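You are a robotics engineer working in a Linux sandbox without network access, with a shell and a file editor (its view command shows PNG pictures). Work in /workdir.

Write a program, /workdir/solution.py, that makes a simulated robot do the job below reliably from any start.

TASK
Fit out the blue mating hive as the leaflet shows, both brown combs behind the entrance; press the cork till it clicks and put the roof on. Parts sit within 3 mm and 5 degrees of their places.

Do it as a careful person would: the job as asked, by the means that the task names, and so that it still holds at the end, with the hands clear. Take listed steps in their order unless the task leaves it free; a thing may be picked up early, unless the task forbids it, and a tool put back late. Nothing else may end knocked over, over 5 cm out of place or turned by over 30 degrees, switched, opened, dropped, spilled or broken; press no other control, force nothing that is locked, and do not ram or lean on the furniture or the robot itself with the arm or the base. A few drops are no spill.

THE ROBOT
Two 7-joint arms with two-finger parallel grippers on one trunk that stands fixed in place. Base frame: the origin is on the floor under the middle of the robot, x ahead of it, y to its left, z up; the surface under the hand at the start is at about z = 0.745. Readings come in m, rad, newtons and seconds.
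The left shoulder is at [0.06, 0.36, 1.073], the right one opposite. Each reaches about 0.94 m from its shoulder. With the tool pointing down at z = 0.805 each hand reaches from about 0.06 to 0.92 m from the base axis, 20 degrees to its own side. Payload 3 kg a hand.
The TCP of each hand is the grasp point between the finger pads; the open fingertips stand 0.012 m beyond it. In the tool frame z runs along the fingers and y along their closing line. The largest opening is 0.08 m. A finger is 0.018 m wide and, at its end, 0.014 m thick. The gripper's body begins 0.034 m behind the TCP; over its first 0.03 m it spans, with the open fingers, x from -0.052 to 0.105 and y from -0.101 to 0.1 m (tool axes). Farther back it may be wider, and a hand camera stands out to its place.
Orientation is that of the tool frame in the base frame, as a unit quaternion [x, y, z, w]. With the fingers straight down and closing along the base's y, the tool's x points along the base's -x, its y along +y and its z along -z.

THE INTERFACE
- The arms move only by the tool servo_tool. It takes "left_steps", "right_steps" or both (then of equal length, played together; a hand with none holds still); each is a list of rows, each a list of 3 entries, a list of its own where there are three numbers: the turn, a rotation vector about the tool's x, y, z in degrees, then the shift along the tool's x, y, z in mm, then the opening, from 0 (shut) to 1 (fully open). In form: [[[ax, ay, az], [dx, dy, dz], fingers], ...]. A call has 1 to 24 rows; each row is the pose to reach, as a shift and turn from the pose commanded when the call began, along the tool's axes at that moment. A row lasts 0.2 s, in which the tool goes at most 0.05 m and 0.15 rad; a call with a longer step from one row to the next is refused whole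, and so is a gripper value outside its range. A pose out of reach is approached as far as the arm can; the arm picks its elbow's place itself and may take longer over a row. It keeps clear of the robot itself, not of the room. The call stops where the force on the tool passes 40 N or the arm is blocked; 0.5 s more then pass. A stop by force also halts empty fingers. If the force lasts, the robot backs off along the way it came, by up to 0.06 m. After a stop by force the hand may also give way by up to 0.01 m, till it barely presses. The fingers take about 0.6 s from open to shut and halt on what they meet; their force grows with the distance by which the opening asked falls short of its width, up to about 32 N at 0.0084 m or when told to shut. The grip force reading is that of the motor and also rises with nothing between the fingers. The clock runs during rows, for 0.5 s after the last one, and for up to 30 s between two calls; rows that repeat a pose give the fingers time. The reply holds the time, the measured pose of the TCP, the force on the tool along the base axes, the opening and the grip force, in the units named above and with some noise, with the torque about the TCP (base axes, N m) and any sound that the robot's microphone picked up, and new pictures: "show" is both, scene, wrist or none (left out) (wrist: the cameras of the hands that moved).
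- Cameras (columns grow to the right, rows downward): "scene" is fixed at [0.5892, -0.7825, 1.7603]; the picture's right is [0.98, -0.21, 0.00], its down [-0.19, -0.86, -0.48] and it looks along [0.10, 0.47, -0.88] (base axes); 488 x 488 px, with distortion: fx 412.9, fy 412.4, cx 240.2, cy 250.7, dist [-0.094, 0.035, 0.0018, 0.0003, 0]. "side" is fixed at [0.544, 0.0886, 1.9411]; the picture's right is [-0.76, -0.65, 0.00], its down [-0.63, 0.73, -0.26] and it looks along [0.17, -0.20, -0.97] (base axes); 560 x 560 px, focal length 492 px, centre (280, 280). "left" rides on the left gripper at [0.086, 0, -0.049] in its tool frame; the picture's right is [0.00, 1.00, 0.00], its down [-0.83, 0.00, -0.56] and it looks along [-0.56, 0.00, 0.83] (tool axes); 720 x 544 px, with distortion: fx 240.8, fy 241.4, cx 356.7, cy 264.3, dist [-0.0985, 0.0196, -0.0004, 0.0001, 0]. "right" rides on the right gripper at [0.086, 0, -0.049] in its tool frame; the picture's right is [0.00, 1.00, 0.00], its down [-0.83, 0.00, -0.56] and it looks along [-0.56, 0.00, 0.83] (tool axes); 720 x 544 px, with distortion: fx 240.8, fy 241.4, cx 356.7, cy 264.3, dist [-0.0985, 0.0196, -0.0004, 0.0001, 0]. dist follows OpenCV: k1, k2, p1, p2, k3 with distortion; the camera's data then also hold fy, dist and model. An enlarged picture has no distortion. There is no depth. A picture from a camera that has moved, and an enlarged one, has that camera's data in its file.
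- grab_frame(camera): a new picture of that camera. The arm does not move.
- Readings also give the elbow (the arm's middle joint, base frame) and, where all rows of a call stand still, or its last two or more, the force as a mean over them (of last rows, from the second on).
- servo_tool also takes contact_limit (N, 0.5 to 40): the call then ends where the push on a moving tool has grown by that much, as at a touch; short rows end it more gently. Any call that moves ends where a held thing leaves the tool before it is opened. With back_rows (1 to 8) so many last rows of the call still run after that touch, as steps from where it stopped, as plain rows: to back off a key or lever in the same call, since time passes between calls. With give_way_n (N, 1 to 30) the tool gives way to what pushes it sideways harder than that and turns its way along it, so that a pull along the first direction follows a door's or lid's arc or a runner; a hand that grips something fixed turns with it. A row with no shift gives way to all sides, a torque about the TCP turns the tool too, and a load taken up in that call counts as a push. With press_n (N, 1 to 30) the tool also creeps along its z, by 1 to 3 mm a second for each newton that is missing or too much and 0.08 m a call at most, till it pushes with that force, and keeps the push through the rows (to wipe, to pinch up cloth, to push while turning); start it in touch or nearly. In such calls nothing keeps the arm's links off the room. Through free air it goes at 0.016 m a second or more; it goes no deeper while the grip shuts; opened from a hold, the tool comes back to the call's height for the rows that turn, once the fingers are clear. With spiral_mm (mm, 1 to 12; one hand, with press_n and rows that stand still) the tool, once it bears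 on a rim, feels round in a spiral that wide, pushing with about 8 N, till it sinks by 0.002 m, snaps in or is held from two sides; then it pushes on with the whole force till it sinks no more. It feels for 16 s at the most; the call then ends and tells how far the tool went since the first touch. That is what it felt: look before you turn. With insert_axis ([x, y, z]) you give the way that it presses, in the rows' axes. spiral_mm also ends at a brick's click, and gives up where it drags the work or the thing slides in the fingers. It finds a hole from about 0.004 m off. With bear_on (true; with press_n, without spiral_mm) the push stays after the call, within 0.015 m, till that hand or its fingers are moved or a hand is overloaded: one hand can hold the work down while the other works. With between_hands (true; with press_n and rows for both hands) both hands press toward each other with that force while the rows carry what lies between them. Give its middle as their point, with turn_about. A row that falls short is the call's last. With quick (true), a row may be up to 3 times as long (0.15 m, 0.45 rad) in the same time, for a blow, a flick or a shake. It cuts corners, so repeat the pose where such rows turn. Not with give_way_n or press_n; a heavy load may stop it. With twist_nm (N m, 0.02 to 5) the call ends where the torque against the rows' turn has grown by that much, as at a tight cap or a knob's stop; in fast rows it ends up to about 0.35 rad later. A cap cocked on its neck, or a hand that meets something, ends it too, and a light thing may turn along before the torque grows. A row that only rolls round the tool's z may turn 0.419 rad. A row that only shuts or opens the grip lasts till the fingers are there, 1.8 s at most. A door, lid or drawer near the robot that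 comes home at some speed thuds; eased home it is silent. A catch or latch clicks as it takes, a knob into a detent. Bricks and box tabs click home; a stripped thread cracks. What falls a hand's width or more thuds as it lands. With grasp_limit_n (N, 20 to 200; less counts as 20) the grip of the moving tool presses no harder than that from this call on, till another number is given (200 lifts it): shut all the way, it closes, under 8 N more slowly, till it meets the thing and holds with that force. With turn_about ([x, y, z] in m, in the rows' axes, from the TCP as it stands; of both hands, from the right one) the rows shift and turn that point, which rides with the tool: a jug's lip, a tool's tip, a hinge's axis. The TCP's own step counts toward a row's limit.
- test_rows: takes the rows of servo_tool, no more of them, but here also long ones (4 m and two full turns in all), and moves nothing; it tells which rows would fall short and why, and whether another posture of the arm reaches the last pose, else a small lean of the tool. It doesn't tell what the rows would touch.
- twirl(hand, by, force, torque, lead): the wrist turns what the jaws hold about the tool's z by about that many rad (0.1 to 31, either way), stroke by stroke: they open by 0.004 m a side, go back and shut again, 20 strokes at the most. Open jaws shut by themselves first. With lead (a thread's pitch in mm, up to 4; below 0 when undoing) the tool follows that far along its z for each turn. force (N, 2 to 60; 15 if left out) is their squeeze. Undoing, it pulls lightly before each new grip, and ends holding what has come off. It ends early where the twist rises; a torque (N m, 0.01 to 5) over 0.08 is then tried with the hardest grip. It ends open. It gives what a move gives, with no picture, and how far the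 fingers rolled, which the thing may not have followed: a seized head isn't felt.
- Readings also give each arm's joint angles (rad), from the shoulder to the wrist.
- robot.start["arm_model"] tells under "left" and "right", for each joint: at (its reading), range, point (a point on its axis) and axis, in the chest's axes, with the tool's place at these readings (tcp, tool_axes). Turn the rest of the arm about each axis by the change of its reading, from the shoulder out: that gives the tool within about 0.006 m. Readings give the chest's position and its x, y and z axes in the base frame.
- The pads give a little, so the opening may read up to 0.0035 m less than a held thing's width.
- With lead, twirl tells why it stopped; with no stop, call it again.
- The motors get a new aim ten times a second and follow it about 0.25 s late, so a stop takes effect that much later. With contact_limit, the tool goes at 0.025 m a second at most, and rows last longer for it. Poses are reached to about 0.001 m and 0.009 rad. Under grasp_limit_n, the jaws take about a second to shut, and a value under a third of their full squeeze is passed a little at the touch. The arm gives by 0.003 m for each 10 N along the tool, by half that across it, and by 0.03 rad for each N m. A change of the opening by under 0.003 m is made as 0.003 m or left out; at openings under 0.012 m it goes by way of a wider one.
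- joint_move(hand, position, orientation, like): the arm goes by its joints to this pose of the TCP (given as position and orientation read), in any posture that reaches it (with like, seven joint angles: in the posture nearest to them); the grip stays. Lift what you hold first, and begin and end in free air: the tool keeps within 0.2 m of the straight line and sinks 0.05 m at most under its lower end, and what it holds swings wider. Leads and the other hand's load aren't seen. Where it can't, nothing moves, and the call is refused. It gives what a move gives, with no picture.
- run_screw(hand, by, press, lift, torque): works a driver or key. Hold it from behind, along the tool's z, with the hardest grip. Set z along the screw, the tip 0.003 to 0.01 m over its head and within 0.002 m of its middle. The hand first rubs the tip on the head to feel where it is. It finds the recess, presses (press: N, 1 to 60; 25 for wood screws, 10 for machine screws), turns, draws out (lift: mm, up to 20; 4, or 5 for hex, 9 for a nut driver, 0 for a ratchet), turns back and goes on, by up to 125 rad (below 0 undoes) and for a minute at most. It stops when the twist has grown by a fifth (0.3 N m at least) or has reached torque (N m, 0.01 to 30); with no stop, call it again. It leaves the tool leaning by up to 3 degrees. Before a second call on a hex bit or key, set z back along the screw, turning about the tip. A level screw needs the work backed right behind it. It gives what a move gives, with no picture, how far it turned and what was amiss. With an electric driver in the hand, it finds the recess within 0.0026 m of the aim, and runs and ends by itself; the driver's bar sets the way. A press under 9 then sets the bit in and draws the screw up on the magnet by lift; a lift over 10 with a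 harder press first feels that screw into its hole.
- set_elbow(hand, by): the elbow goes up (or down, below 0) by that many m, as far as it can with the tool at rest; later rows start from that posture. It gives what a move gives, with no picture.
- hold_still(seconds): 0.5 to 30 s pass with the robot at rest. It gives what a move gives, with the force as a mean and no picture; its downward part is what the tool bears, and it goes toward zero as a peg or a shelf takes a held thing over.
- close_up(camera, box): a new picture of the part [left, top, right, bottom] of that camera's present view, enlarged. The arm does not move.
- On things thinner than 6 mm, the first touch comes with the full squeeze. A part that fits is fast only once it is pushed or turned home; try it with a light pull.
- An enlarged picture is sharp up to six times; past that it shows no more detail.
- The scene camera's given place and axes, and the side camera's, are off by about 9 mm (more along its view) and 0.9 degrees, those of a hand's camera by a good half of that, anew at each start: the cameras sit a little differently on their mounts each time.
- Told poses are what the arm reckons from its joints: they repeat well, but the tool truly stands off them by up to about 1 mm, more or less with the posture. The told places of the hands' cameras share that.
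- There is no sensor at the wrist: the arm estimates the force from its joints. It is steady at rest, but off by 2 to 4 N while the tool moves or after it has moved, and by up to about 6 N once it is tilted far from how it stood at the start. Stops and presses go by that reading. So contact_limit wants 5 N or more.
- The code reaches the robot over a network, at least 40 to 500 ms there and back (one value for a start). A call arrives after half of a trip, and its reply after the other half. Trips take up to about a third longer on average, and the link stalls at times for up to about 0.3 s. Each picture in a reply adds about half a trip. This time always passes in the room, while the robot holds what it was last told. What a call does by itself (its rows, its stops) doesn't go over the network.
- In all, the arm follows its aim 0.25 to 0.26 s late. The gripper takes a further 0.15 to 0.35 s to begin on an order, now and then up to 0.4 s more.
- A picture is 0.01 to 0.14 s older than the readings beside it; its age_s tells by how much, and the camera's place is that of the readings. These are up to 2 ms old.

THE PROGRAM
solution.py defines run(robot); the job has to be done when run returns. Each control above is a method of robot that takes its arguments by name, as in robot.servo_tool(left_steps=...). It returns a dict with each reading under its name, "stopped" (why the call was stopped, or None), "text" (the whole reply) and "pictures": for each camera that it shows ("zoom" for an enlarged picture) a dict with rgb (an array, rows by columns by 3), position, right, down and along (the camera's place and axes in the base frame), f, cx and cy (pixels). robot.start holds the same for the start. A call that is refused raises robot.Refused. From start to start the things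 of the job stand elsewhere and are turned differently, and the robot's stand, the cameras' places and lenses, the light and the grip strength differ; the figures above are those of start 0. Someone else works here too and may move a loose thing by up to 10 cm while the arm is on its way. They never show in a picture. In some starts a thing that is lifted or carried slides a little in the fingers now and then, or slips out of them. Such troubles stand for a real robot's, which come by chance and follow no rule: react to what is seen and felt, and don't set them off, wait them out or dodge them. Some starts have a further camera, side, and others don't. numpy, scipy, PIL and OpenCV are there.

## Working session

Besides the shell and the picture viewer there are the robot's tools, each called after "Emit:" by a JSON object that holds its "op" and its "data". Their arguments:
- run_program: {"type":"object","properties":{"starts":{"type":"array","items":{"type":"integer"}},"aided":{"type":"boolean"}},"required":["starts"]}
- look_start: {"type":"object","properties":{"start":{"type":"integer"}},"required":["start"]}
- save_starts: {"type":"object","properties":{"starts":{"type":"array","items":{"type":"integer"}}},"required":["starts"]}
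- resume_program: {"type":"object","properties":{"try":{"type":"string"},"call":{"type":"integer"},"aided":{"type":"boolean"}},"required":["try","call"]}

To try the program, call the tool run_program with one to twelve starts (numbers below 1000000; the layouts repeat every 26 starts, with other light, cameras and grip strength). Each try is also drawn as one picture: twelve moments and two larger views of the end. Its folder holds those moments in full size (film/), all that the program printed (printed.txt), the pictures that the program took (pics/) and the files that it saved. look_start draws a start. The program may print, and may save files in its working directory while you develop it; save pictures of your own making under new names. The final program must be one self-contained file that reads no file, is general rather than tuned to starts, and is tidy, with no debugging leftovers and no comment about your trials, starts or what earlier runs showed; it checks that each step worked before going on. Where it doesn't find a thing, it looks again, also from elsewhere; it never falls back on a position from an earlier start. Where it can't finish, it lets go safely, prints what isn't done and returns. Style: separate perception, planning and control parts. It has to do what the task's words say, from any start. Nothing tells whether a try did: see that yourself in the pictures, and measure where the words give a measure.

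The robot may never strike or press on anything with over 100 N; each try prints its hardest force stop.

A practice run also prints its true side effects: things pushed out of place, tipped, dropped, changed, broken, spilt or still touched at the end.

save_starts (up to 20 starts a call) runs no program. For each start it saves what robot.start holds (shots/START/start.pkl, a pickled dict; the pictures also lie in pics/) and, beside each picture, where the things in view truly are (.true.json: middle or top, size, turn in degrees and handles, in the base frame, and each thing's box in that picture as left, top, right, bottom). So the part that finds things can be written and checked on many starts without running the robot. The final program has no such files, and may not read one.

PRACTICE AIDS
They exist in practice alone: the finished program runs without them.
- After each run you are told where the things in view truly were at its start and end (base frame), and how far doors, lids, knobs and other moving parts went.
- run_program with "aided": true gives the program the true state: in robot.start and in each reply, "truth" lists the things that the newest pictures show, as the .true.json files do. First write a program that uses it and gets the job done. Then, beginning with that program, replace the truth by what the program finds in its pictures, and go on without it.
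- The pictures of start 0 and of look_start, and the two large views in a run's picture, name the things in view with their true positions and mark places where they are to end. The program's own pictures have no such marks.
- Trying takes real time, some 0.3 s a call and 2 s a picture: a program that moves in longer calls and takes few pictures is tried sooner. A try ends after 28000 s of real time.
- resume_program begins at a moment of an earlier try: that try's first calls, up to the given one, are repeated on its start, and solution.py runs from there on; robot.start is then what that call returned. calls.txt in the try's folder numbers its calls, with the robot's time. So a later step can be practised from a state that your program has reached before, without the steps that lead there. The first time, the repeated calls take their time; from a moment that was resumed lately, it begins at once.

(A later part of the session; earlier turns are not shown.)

```bash
cd /workdir; cat src/c_fitting.py src/d_finding.py
```

```text
# ======================================================================================
# Perception, part 1: colours, camera views and fitting solids to the edges in pictures
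# ======================================================================================

LONG_EDGE = 40      # pixels past which more of the same straight edge tells little more


def ramp(value, start, end):
    return np.clip((value - start) / (end - start), 0, 1)


def likeness(material, rgb):
    """How much (0 to 1) each pixel looks like the material."""
    colour = COLOURS[material]
    hsv = cv2.cvtColor(np.asarray(rgb, np.float32).reshape(-1, 1, 3), cv2.COLOR_RGB2HSV).reshape(rgb.shape)
    off = np.abs((hsv[..., 0] - colour.hue + 180) % 360 - 180)
    return (ramp(off, colour.spread * 1.3, colour.spread * 0.8) * ramp(hsv[..., 1], *colour.saturation)
            * ramp(hsv[..., 2], *colour.brightness))


class Mount:
    """How a camera truly sits, against its told place: a shift and a turn in its own axes."""

    def __init__(self, shift_doubt, turn_doubt):
        self.error = np.zeros(6)
        self.doubt = np.r_[shift_doubt, [turn_doubt] * 3]

    @property
    def correction(self):
        return pose(rot(self.error[3:]), self.error[:3])


class View:
    """A picture with its camera, and the robot's own parts that may stand in it."""

    def __init__(self, picture, mount):
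        self.rgb = np.asarray(picture["rgb"])[..., :3]
        left, _, right = np.linalg.svd(np.column_stack([picture[axis] for axis in ("right", "down", "along")]))
        self.told = pose(left @ right, picture["position"])
        self.focal = float(picture["f"])
        self.centre = np.array([picture["cx"], picture["cy"]], float)
        self.size = np.array(self.rgb.shape[1::-1])
        if picture.get("dist") is not None:
            lens = np.array([[self.focal, 0, self.centre[0] - 0.5],
                             [0, picture.get("fy", self.focal), self.centre[1] - 0.5], [0, 0, 1]])
            plain = lens.copy()
            plain[1, 1] = self.focal
            self.rgb = cv2.undistort(self.rgb, lens, np.asarray(picture["dist"], float), None, plain)
        self.smooth = cv2.GaussianBlur(self.rgb.astype(np.float32), (0, 0), 0.8)
        self.mount, self.robot_parts = mount, []

    def slopes(self):
        """The brightness slopes (to the right, downward) in each pixel's most telling colour, evened for noise."""
        root = np.sqrt(self.smooth + 20)
        both = np.stack([cv2.Sobel(root, cv2.CV_32F, *order) * 3 for order in ((1, 0), (0, 1))], axis=-1)
        return np.take_along_axis(both, (both ** 2).sum(3).argmax(2)[..., None, None], 2)[:, :, 0]

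    def grain(self):
        """The slope that noise and wood grain alone make in this picture."""
        return float(np.percentile(np.linalg.norm(self.slopes[::3, ::3], axis=2), 35))

    def edges(self):
        """The pixels that lie on edges, a step along the edge from each, and how plain they are."""
        whole = (self.slopes * 10).astype(np.int16)
        least = 15 + 15 * self.grain
        rows, columns = np.nonzero(cv2.Canny(whole[..., 0].copy(), whole[..., 1].copy(), least, least, L2gradient=True))
        slopes = self.slopes[rows, columns]
        plainness = ramp(np.linalg.norm(slopes, axis=1), 1.5 + 1.5 * self.grain, 10 + 3 * self.grain)
        return np.column_stack([columns, rows]) + 0.5, unit(slopes[:, ::-1] * (-1, 1)), plainness

    @property
    def camera(self):
        return self.told @ self.mount.correction

    def project(self, points):
        local = apply(inverse(self.camera), points)
        return self.focal * local[..., :2] / np.maximum(local[..., 2:], 1e-3) + self.centre

    def rays(self, pixels):
        flat = (np.asarray(pixels, float) - self.centre) / self.focal
        return unit(np.concatenate([flat, np.ones(flat.shape[:-1] + (1,))], axis=-1)) @ self.camera[:3, :3].T

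    def on_level(self, pixels, height):
        rays, origin = self.rays(pixels), self.camera[:3, 3]
        return origin + rays * (height - origin[2]) / np.minimum(rays[..., 2:], -1e-3)

    def hits(self, pixels, body, others):
        """What these pixels should show, as cast gives it; the body has the index 0."""
        around = [other for other in (*others, *self.robot_parts) if other.name != body.name]
        return cast(self.camera[:3, 3], self.rays(pixels), [body, *around])

    def inside(self, pixels, margin=0):
        return np.all((pixels > margin) & (pixels < self.size - margin), axis=-1)

    def sample(self, image, pixels):
        grid = (pixels.reshape(-1, 1, 2) - 0.5).astype(np.float32)
        values = [cv2.remap(image, part, None, cv2.INTER_LINEAR, borderMode=cv2.BORDER_REPLICATE)
                  for part in np.array_split(grid, len(grid) // 30000 + 1)]
        return np.concatenate(values).reshape(pixels.shape[:-1] + image.shape[2:])

    def covered(self, bodies, counts):
        """The pixels on and just around those pieces of the bodies that count."""
        mask = np.zeros(self.size[::-1], np.uint8)
        for body in bodies:
            for piece in body.solid.pieces:
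                points = apply(body.pose, piece.points)
                if counts(piece, points):
                    pixels = np.clip(self.project(points), -3000, 3000).astype(np.int32)
                    cv2.fillConvexPoly(mask, cv2.convexHull(pixels), 1)
        return cv2.dilate(mask, np.ones((7, 7))) > 0

    def pixel_size(self, point):
        return max(apply(inverse(self.camera), point)[2], 0.02) / self.focal


@dataclass
class Outline:
    """Points on those edges of a body that a view should show."""
    local: np.ndarray        # in the body's frame
    normal: np.ndarray       # across the edge, in the picture
    materials: np.ndarray    # on the edge's two sides
    worth: np.ndarray        # pixels of edge that each point stands for; fewer on long edges and faint ones

    def select(self, chosen):
        return Outline(*(values[chosen] for values in vars(self).values()))


def outline(body, view, others, count=350):
    solid, eye = body.solid, view.camera[:3, 3]
    ends = solid.points[solid.edge_ends]
    facing = np.einsum("esk,ek->es", solid.edge_normals, apply(inverse(body.pose), eye) - ends.mean(1)) > 0
    gentle = (solid.edge_normals[:, 0] * solid.edge_normals[:, 1]).sum(1) > 0.9
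    ahead = (apply(inverse(view.camera) @ body.pose, ends)[..., 2] > 0.01).all(1)
    edges = np.flatnonzero(np.where(gentle, facing[:, 0] != facing[:, 1], facing.any(1)) & ahead)
    tips = view.project(apply(body.pose, ends[edges]))
    lengths = np.minimum(np.linalg.norm(tips[:, 1] - tips[:, 0], axis=1), 3000)
    counts = np.where(lengths < 3, 0, np.ceil(lengths / max(4.0, lengths.sum() / (3 * count)))).astype(int)
    which = np.repeat(np.arange(len(edges)), counts)
    share = (np.arange(len(which)) - np.repeat(np.cumsum(counts) - counts, counts) + 0.5) / counts[which]
    edge = edges[which]
    local = ends[edge, 0] + share[:, None] * (ends[edge, 1] - ends[edge, 0])
    normal = unit(tips[which, 1] - tips[which, 0]) @ np.array([[0.0, 1], [-1, 0]])
    points = apply(body.pose, local)
    pixels = view.project(points)
    seen = view.inside(pixels, 4)
    local, normal, which, points, pixels = (x[seen] for x in (local, normal, which, points, pixels))

    sides = np.concatenate([pixels - 0.3 * normal, pixels + 0.3 * normal])
    hits = view.hits(sides, body, others)
    length, face, material, owner = (x.reshape(2, len(pixels), *x.shape[1:]).swapaxes(0, 1) for x in hits)
    behind = np.minimum(length, 9.0) - np.linalg.norm(points - eye, axis=1)[:, None]
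    slack = 0.6 * MM + 2 * view.pixel_size(body.middle)
    own, unhidden = owner == 0, behind > -slack
    visible = own.any(1) & unhidden.any(1) & (own | unhidden).all(1)
    real = ((material[:, 0] != material[:, 1]) | ((face[:, 0] * face[:, 1]).sum(1) < 0.9)
            | (behind.max(1) > 2 * slack))
    clear = (material != "robot").all(1)
    shown = visible & real & clear
    worth = lengths[which] / counts[which]
    worth /= 1 + np.bincount(which, worth * shown)[which] / LONG_EDGE
    return Outline(local, normal, material, worth * np.where(material[:, 0] == material[:, 1], 0.4, 1)).select(shown)


def find_edges(view, pixels, shape, reach):
    """Search across each expected edge; gives how far off (px) the likeliest edge lies, and how plain it is."""
    steps = np.arange(-int(reach) - 4, int(reach) + 5)
    along = shape.normal @ np.array([[0.0, 1], [-1, 0]])
    grid = pixels[:, None] + steps[:, None] * shape.normal[:, None]
    profile = sum(view.sample(view.smooth, grid + side * along[:, None]) for side in (-1.5, 0, 1.5)) / 3
    slope = np.linalg.norm(profile[:, 2:] - profile[:, :-2], axis=2) / 2
    contrast = slope / np.sqrt(profile[:, 1:-1].max(2) + 20) * 12
    peak = (slope[:, 2:-2] >= slope[:, 1:-3]) & (slope[:, 2:-2] > slope[:, 3:-1])
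    strength = np.where(peak & view.inside(grid[:, 3:-3], 2), contrast[:, 2:-2], 0)
    plainness = ramp(strength, 0.5 + 1.2 * view.grain, 3 + 2.5 * view.grain)
    for material in COLOURS.keys() & set(shape.materials.ravel()):
        rows = np.flatnonzero((shape.materials == material).any(1))
        like, expected = likeness(material, profile[rows]), shape.materials[rows] == material
        before, after = np.maximum(like[:, :-6], like[:, 1:-5]), np.maximum(like[:, 5:-1], like[:, 6:])
        for side, seen in enumerate((before, after)):
            plainness[rows] *= np.where(expected[:, side, None], 0.1 + 0.9 * ramp(seen, 0, 0.5),
                                        1 - 0.7 * ramp(seen, 0.5, 1) * COLOURS[material].stands_out)
    score = plainness * np.minimum(strength, 25) ** 0.4 * np.exp(-0.5 * (steps[3:-3] / (0.7 * reach)) ** 2)
    rows, best = np.arange(len(pixels)), score.argmax(1)
    left, middle, right = (slope[rows, best + k] for k in (1, 2, 3))
    fraction = np.clip(0.5 * (left - right) / np.minimum(left - 2 * middle + right, -1e-6), -0.5, 0.5)
    return steps[best + 3] + fraction, plainness[rows, best]


@dataclass
class Estimate:
    """A body being fitted: the pose expected of it and how far it may stand off that (shift, turn)."""
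    body: Body
    doubt: np.ndarray
    axes: np.ndarray = field(default_factory=lambda: np.eye(3))
    pivot: np.ndarray = None        # the body's point that the shift refers to; its middle if none is given
    expected_worth: float = 0.0     # of its edges in the views
    found_worth: float = 0.0
    spread: np.ndarray = None

    def __post_init__(self):
        self.expected = self.body.pose.copy()
        self.body = self.body.at(self.body.pose.copy())
        self.pivot = self.body.solid.centre if self.pivot is None else self.pivot

    @property
    def centre(self):
        return apply(self.body.pose, self.pivot)

    @property
    def support(self):
        """How well the views bear it out, from 0 to 1."""
        return self.found_worth / (self.expected_worth + 10)


def doubt(xy_mm, z_mm, tilt_deg, yaw_deg):
    return np.array([xy_mm * MM, xy_mm * MM, z_mm * MM, tilt_deg * DEG, tilt_deg * DEG, yaw_deg * DEG])


def edge_equations(view, estimate, shape, targets):
    """Residuals (px) of outline points against found edges, with derivatives by body pose and camera mount."""
    camera, points = view.camera, apply(estimate.body.pose, shape.local)
    local = apply(inverse(camera), points)
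    residual = ((view.project(points) - targets) * shape.normal).sum(1)
    flat = local[:, :2] / local[:, 2:]
    by_local = np.column_stack([shape.normal, -(shape.normal * flat).sum(1)]) * view.focal / local[:, 2:]
    by_point = by_local @ camera[:3, :3].T
    by_body = np.hstack([by_point, np.cross(points - estimate.centre, by_point)])
    return residual, by_body, -np.hstack([by_local, np.cross(local, by_local)])


def fit(estimates, views, others=(), reaches_mm=(4, 2, 1, 0.6), mounts=(), count=350):
    """Move the bodies (and the given camera mounts) till their edges lie on those in the views."""
    size = 6 * (len(estimates) + len(mounts))
    for reach_mm in reaches_mm:
        matches = []
        for index, estimate in enumerate(estimates):
            body = estimate.body
            for view in views:
                shape = outline(body, view, others, count)
                if len(shape.local):
                    reach = float(np.clip(reach_mm * MM / view.pixel_size(body.middle), 2.5, 60))
                    pixels = view.project(apply(body.pose, shape.local))
                    offset, weight = find_edges(view, pixels, shape, reach)
                    matches.append((index, view, shape, pixels + offset[:, None] * shape.normal, weight, reach))
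        for tolerance in (0.6, 0.4, 0.3, 0.25):
            normal, gradient = np.zeros((size, size)), np.zeros(size)
            for index, view, shape, targets, weight, reach in matches:
                residual, by_body, by_mount = edge_equations(view, estimates[index], shape, targets)
                jacobian = np.zeros((len(residual), size))
                jacobian[:, 6 * index:6 * index + 6] = by_body
                if view.mount in mounts:
                    at = 6 * (len(estimates) + list(mounts).index(view.mount))
                    jacobian[:, at:at + 6] = by_mount
                scale = max(tolerance * reach, 0.8)
                weights = weight * shape.worth / (1 + (residual / scale) ** 2) ** 2 / (2.5 * scale) ** 2
                normal += jacobian.T @ (jacobian * weights[:, None])
                gradient += jacobian.T @ (residual * weights)
            for index, estimate in enumerate(estimates):
                block, axes = slice(6 * index, 6 * index + 6), np.kron(np.eye(2), estimate.axes)
                stiffness = axes @ np.diag(estimate.doubt ** -2.0) @ axes.T
                off = np.r_[estimate.centre - apply(estimate.expected, estimate.pivot),
                            rotvec(estimate.body.pose[:3, :3] @ estimate.expected[:3, :3].T)]
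                normal[block, block] += stiffness
                gradient[block] += stiffness @ off
            for index, mount in enumerate(mounts, len(estimates)):
                block = slice(6 * index, 6 * index + 6)
                normal[block, block] += np.diag(mount.doubt ** -2.0)
                gradient[block] += mount.error / mount.doubt ** 2
            step = -np.linalg.solve(normal, gradient).reshape(-1, 6)
            for estimate, change in zip(estimates, step):
                centre = estimate.centre
                estimate.body.pose = pose(rot(change[3:]), centre + change[:3]) @ shift(*-centre) @ estimate.body.pose
            for mount, change in zip(mounts, step[len(estimates):]):
                mount.error = mount.error + change
    for estimate, spread in zip(estimates, np.sqrt(np.diag(np.linalg.inv(normal))).reshape(-1, 6)):
        estimate.expected_worth, estimate.found_worth, estimate.spread = 0.0, 0.0, spread
< truncated lines 280-282 >
...shape, targets)[0]
        close = np.abs(residual) < max(1.3, 0.55 * MM / view.pixel_size(estimate.body.middle))
        estimate.expected_worth += shape.worth.sum()
        estimate.found_worth += (shape.worth * weight)[close].sum()
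# ======================================================================================
# Perception, part 2: guessing where a thing is, and picking the guess that fits
# ======================================================================================

WORK_AREA = np.array([[0.42, -0.9], [1.1, 0.55]])
DIRECTIONS = 12


def set_down(solid, at, level):
    return moved(at, EZ * (level - apply(at, solid.points)[:, 2].min()))


@functools.lru_cache(maxsize=None)
def level_edges(solid, up):
    """For a solid lying with this direction up: its pose, points on the rims of its top faces, their directions."""
    lying = set_down(solid, pose(align(up, EZ)), 0)
    normals = solid.edge_normals @ lying[:3, :3].T
    rims = (normals[..., 2].max(1) > 0.999) & (normals[..., 2].min(1) < 0.99)
    ends, outward = apply(lying, solid.points[solid.edge_ends[rims]]), unit(normals[rims].sum(1) * (1, 1, 0))
    lengths = np.linalg.norm(ends[:, 1] - ends[:, 0], axis=1)
    along = (np.arange(140) + 0.5) / 140 * lengths.sum()
    edge = np.searchsorted(np.cumsum(lengths), along)
    share = (np.cumsum(lengths)[edge] - along) / lengths[edge]
    points, outward = ends[edge, 0] + share[:, None] * (ends[edge, 1] - ends[edge, 0]), outward[edge]
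    beside = points + 0.3 * MM * np.array([EZ - outward, outward + 0.03 * EZ])
    bare = (solid.gaps(apply(inverse(lying), beside), MM) > 0).all(0)
    return lying, points[bare], np.arctan2(outward[bare, 0], -outward[bare, 1])


def edge_evidence(view, hidden, level, corner, shape, step):
    """A plan of the edges in a view, one layer for each direction, as if they all lay at this level."""
    pixels, tangents, plainness = view.edges
    points = view.on_level(pixels, level)
    way = view.on_level(pixels + tangents, level) - points
    layers = np.arctan2(way[:, 1], way[:, 0]) / np.pi * DIRECTIONS
    cells = np.rint((points[:, :2] - corner) / step).astype(int)
    inside = np.all((cells >= 0) & (cells < shape), axis=1) & ~hidden[tuple(pixels.astype(int).T[::-1])]
    evidence = np.zeros((DIRECTIONS, *shape), np.float32)
    for rounded in (np.floor, np.ceil):
        index = (rounded(layers[inside]).astype(int) % DIRECTIONS, *cells[inside].T)
        np.maximum.at(evidence, index, plainness[inside])
    wide = np.array([cv2.blur(cv2.dilate(layer, np.ones((3, 3))), (3, 3)) for layer in evidence])
    return wide - 0.8 * np.array([cv2.blur(layer, (11, 11)) for layer in wide])


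def scan(kind, up, view, others, base, count):
    """Poses on a level base at which the rims of the thing's top faces lie on edges of the picture."""
    lying, points, angles = level_edges(kind.solid, tuple(up))
    radius = np.linalg.norm(points[:, :2], axis=1).max()
    step = float(np.clip(radius / 22, 1.5 * MM, 4 * MM))
    seen = view.on_level(np.array(list(itertools.product(*zip((0, 0), view.size)))), base)[:, :2]
    low, high = np.clip(seen.min(0), *WORK_AREA), np.clip(seen.max(0), *WORK_AREA)
    rim, shape = int(radius / step) + 2, ((high - low) / step).astype(int) + 1
    levels = np.round(points[:, 2] / step) * step
    hidden = view.covered(others, lambda _, corners: corners[:, 2].max() > base + levels.max())
    evidence = {level: edge_evidence(view, hidden, base + level, low - rim * step, shape + 2 * rim, step)
                for level in set(levels)}
    spins = kind.spins if abs(up[2]) > 0.9 else 1
    yaws = np.arange(0, 2 * np.pi / spins, 1.5 * step / radius) if spins < ROUND else [0.0]
    scores = np.zeros((len(yaws), *shape), np.float32)
    for score, yaw in zip(scores, yaws):
        cells = np.rint(points @ rot(EZ, yaw).T / step).astype(int) + rim
        layers = np.rint((angles + yaw) / np.pi * DIRECTIONS).astype(int) % DIRECTIONS
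        for (x, y, _), layer, level in zip(cells, layers, levels):
            score += evidence[level][layer, x:x + shape[0], y:y + shape[1]]
    peaks = np.argwhere(scores == ndimage.maximum_filter(scores, 7, mode=("wrap", "nearest", "nearest")))
    peaks = peaks[np.argsort(-scores[tuple(peaks.T)])[:count]]
    return [upright(*(low + step * np.array([x, y])), base, yaws[k]) @ lying for k, x, y in peaks]


@dataclass(eq=False)
class Blob:
    """A patch of a thing's colour in a view."""
    view: View
    rim: np.ndarray
    promise: float = 0.0    # how pure, compact and well sized it is, and how it stands out

    def spot(self, height=TABLE + 30 * MM):
        return self.view.on_level((self.rim.min(0) + self.rim.max(0)) / 2, height)

    def gap(self, other):
        """How near the lines of sight to two patches pass each other, over the table."""
        heights = TABLE + np.arange(0, 0.13, 0.01)[:, None]
        return np.linalg.norm(self.spot(heights) - other.spot(heights), axis=1).min()

    def tangent_planes(self):
        """Planes through the camera that touch the patch all round: outward normals and offsets."""
        angles = np.arange(16) * np.pi / 8
        ways = np.column_stack([np.cos(angles), np.sin(angles)])
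        tips = self.rim[(self.rim @ ways.T).argmax(0)]
        extents = ((tips - self.view.centre) * ways).sum(1) + 0.5
        normals = unit(np.column_stack([ways, -extents / self.view.focal])) @ self.view.camera[:3, :3].T
        normals = normals[self.view.inside(tips, 2) | (self.view.inside(tips, 2).sum() < 6)]
        return normals, normals @ self.view.camera[:3, 3]


@functools.lru_cache(maxsize=None)
def coloured_points(kind):
    return np.vstack([piece.points for piece in kind.solid.pieces if piece.material == kind.colour])


def purity(like, contour):
    """The mean likeness inside a contour, and in a ring round it."""
    low = np.maximum(contour.min((0, 1)) - 9, 0)
    part = like[tuple(map(slice, low[::-1], contour.max((0, 1))[::-1] + 10))]
    inside = cv2.fillPoly(np.zeros(part.shape, np.uint8), [contour - low], 1)
    ring = cv2.dilate(inside, np.ones((17, 17))) > cv2.dilate(inside, np.ones((7, 7)))
    return part[inside > 0].mean(), part[ring].sum() / max(ring.sum(), 1)


def blobs(kind, view, others):
    """The patches of the thing's colour that are about its size and aren't known things."""
    like, found = likeness(kind.colour, view.smooth), []
    explained = view.covered(others, lambda piece, _: piece.material == kind.colour)
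    across = 2 * np.linalg.norm(coloured_points(kind) - coloured_points(kind).mean(0), axis=1).max()
    for strictness in (0.97, 0.85, 0.5):
        mask = ((like > strictness) & ~explained).astype(np.uint8)
        for operation, size in ((cv2.MORPH_CLOSE, 3), (cv2.MORPH_OPEN, 5)):
            mask = cv2.morphologyEx(mask, operation, np.ones((size, size)))
        for contour in cv2.findContours(mask, cv2.RETR_EXTERNAL, cv2.CHAIN_APPROX_SIMPLE)[0]:
            blob, area = Blob(view, contour[:, 0] + 0.5), cv2.contourArea(contour)
            spot = blob.spot()
            size = np.sqrt(area) * view.pixel_size(spot) / across
            if 0.2 < size < 1.4 and np.all((spot[:2] > WORK_AREA[0]) & (spot[:2] < WORK_AREA[1])):
                inside, around = purity(like, contour)
                compactness = area / cv2.contourArea(cv2.convexHull(contour))
                blob.promise = (inside - around) * (inside * compactness) ** 2 * np.exp(-2 * np.log(size / 0.62) ** 2)
                found.append(blob)
    return found


@functools.lru_cache(maxsize=None)
def orientations(spins):
    """Rotations about 20 degrees apart that cover all the ways in which a thing can lie."""
    ups = [rot(EZ, azimuth) @ rot(EY, polar) @ EZ for polar in np.arange(9) * np.pi / 8
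           for azimuth in np.arange(0, 2 * np.pi / spins - 1e-6, np.pi / 2 / max(round(4 * np.sin(polar)), 1e-6))]
    return np.array([rot(EZ, yaw) @ align(up, EZ) for up in ups for yaw in np.arange(18) * np.pi / 9])


def poses_from_blobs(kind, patches, count):
    """Two lists of poses at which the thing's coloured part fills these patches: lying square, and lying any way."""
    normals, offsets = (np.concatenate(part) for part in zip(*(patch.tangent_planes() for patch in patches)))
    turns = orientations(kind.spins)
    room = offsets - (coloured_points(kind) @ turns.transpose(0, 2, 1) @ normals.T).max(1)
    lowest = (turns[:, 2] @ kind.solid.points.T).min(1)
    normals, room = np.vstack([normals, EZ]), np.column_stack([room, TABLE + BOARD / 2 - lowest])
    weights, scale = np.ones_like(room), 0.04 * kind.solid.radius + 0.5 * MM
    for _ in range(4):
        weights[:, -1] = 0.1
        weighted = normals.T * weights[:, None]
        places = np.linalg.solve(weighted @ normals, weighted @ room[..., None])[..., 0]
        beyond = (places @ normals.T - room) / scale
        weights = 1 / (1 + np.where(beyond > 0, beyond, beyond / 2) ** 2)
    costs = np.log1p(beyond ** 2).sum(1) + np.maximum(TABLE - places[:, 2] - lowest, 0) / (2 * MM)
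    order = np.argsort(costs)
    square = order[np.abs(turns[order, 2]).max(1) > 0.99]
    return [[pose(turns[k], places[k]) for k in ranked[:count]] for ranked in (square, order)]


def colour_guesses(kind, views, others):
    """Lists of guesses for the most promising patches of the thing's colour."""
    found = [blobs(kind, view, others) for view in views] if kind.colour else []
    ranked = sorted(itertools.chain(*found), key=lambda blob: -blob.promise)
    for rank in range(4):
        if ranked:
            same = [blob for blob in ranked if ranked[0].gap(blob) < 0.7 * kind.solid.radius]
            partners = list({blob.view: blob for blob in reversed(same)}.values())
            for patches in [partners, same[:1]][:min(len(partners), 2)]:
                yield from poses_from_blobs(kind, patches, 8 >> rank)
            ranked = [blob for blob in ranked if blob not in same]


def edge_guesses(kind, views, others):
    """A list of guesses for each view and each way in which the thing may lie flat."""
    base, count = (TABLE, 10) if kind.on_table else (TABLE + BOARD, 5 if kind.lid else 3)
    for view, up in itertools.product(views, kind.flats):
        turns = (0, np.pi) if kind.spins == 1 else (0,)
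        yield [found @ pose(rot(up, turn)) for found in scan(kind, up, view, others, base, count) for turn in turns]


def interleaved(lists):
    return [item for rank in itertools.zip_longest(*lists) for item in rank if item is not None]


def offset_of(name, at, goal):
    """How far a thing stands off a pose: the way of its middle, and the angle."""
    kind = KINDS[name]
    way = norm(apply(at, kind.solid.centre) - apply(goal, kind.solid.centre))
    if kind.spins == ROUND:
        return way, tilt_of(inverse(at) @ goal)
    return way, min(angle_between(at, twin) for twin in twins_of(name, goal))


def alike(name, first, second, way=5 * MM, angle=12 * DEG):
    return all(np.less(offset_of(name, first, second), (way, angle)))


def least_gap(points, bodies):
    """How near these points come to the table or the bodies; below zero where they sink in."""
    gaps = [body.solid.gaps(apply(inverse(body.pose), points), 30 * MM).min() for body in bodies]
    return min([points[..., 2].min() - TABLE, *gaps])


def clearance(body, others):
    return least_gap(apply(body.pose, body.solid.skin(body.solid.radius / 8)),
                     [other for other in others if other.name != body.name])


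def colour_share(body, views, others, facing=-1.0):
    """How much of a body's coloured surface (where it faces upward more than this) has that colour in the views."""
    colour, values = KINDS[body.name].colour, []
    for view in views if colour else ():
        pixels = view.project(apply(body.pose, body.solid.skin(body.solid.radius / 5)))
        pixels = pixels[view.inside(pixels)]
        _, normal, material, owner = view.hits(pixels, body, others)
        shown = (owner == 0) & (normal[:, 2] > facing) & (material == colour)
        if shown.any():
            values += list(likeness(colour, view.sample(view.smooth, pixels[shown])))
    return sum(values) / (len(values) + 2)


def best_fit(name, guesses, views, others, leeway, resting=False):
    """Of these guesses, the one that fits the views best (and, if so asked, rests on something), or None."""
    def merit(estimate):
        gap = clearance(estimate.body, others) if resting else 0
        unrest = max(max(-gap, gap - BOARD * KINDS[name].lid) - 2.5 * MM, 0)
        tint = colour_share(estimate.body, views, others) if resting else 1
        return estimate.found_worth * estimate.support ** 3 * np.exp(-unrest / (4 * MM)) * (0.1 + tint) ** 2

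    taken = [other.pose for other in others if other.solid is KINDS[name].solid and other.name != name]
    estimates = [Estimate(body_of(name, guess), leeway) for guess in guesses]
    widest = float(np.clip(KINDS[name].solid.radius / MM / 8, 4, 12))
    for most, reaches, count in ((45, (widest, 0.6 * widest, 2), 80), (6, (0.6 * widest, 3, 1.5, 0.8), 150),
                                 (2, (3, 1.5, 0.8, 0.6), 300)):
        chosen = []
        for estimate in estimates:
            if len(chosen) < most and not any(alike(name, estimate.body.pose, e.body.pose) for e in chosen):
                chosen.append(estimate)
        for estimate in chosen:
            fit([estimate], views, others, reaches, count=count)
        free = [e for e in chosen if not any(alike(name, e.body.pose, other, 12 * MM, 0.5) for other in taken)]
        estimates = sorted(free, key=merit, reverse=True)
    return estimates[0] if estimates else None


def tumbled(name, at):
    """The poses that a squat thing could be mistaken for: turned over about the middle of its most telling part."""
    kind = KINDS[name]
    size, pivot = kind.solid.high - kind.solid.low, kind.solid.centre
    if kind.spins == ROUND:
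        pivot = coloured_points(kind).mean(0) if kind.colour else pivot
        turns = [at[:3, :3].T @ rot(EZ, yaw) @ align(up, EZ) for up in (EZ, -EZ, *kind.rests)
                 for yaw in np.arange(12 if abs(up[2]) < 0.9 else 1) * np.pi / 6]
    else:
        turns = Rotation.create_group("O").as_matrix()
        turns = turns[np.abs(np.abs(turns) @ size - size).max(1) < 13 * MM]
    return [at @ pose(turn, pivot) @ shift(*-pivot) for turn in turns]


def recognise(name, views, others, hints=()):
    """The best fit of a thing anywhere in these views, or None."""
    kind = KINDS[name]
    leeway = doubt(20, 0.2, 0.1, 10) if kind.on_table else doubt(20, 10, 15, 15)
    guesses = interleaved([hints, *edge_guesses(kind, views, others), *colour_guesses(kind, views, others)])
    best = best_fit(name, guesses, views, others, leeway, resting=not kind.on_table)
    if best and not (kind.on_table or kind.lid):
        best = best_fit(name, [best.body.pose, *tumbled(name, best.body.pose)], views, others, leeway, resting=True)
    return best
```

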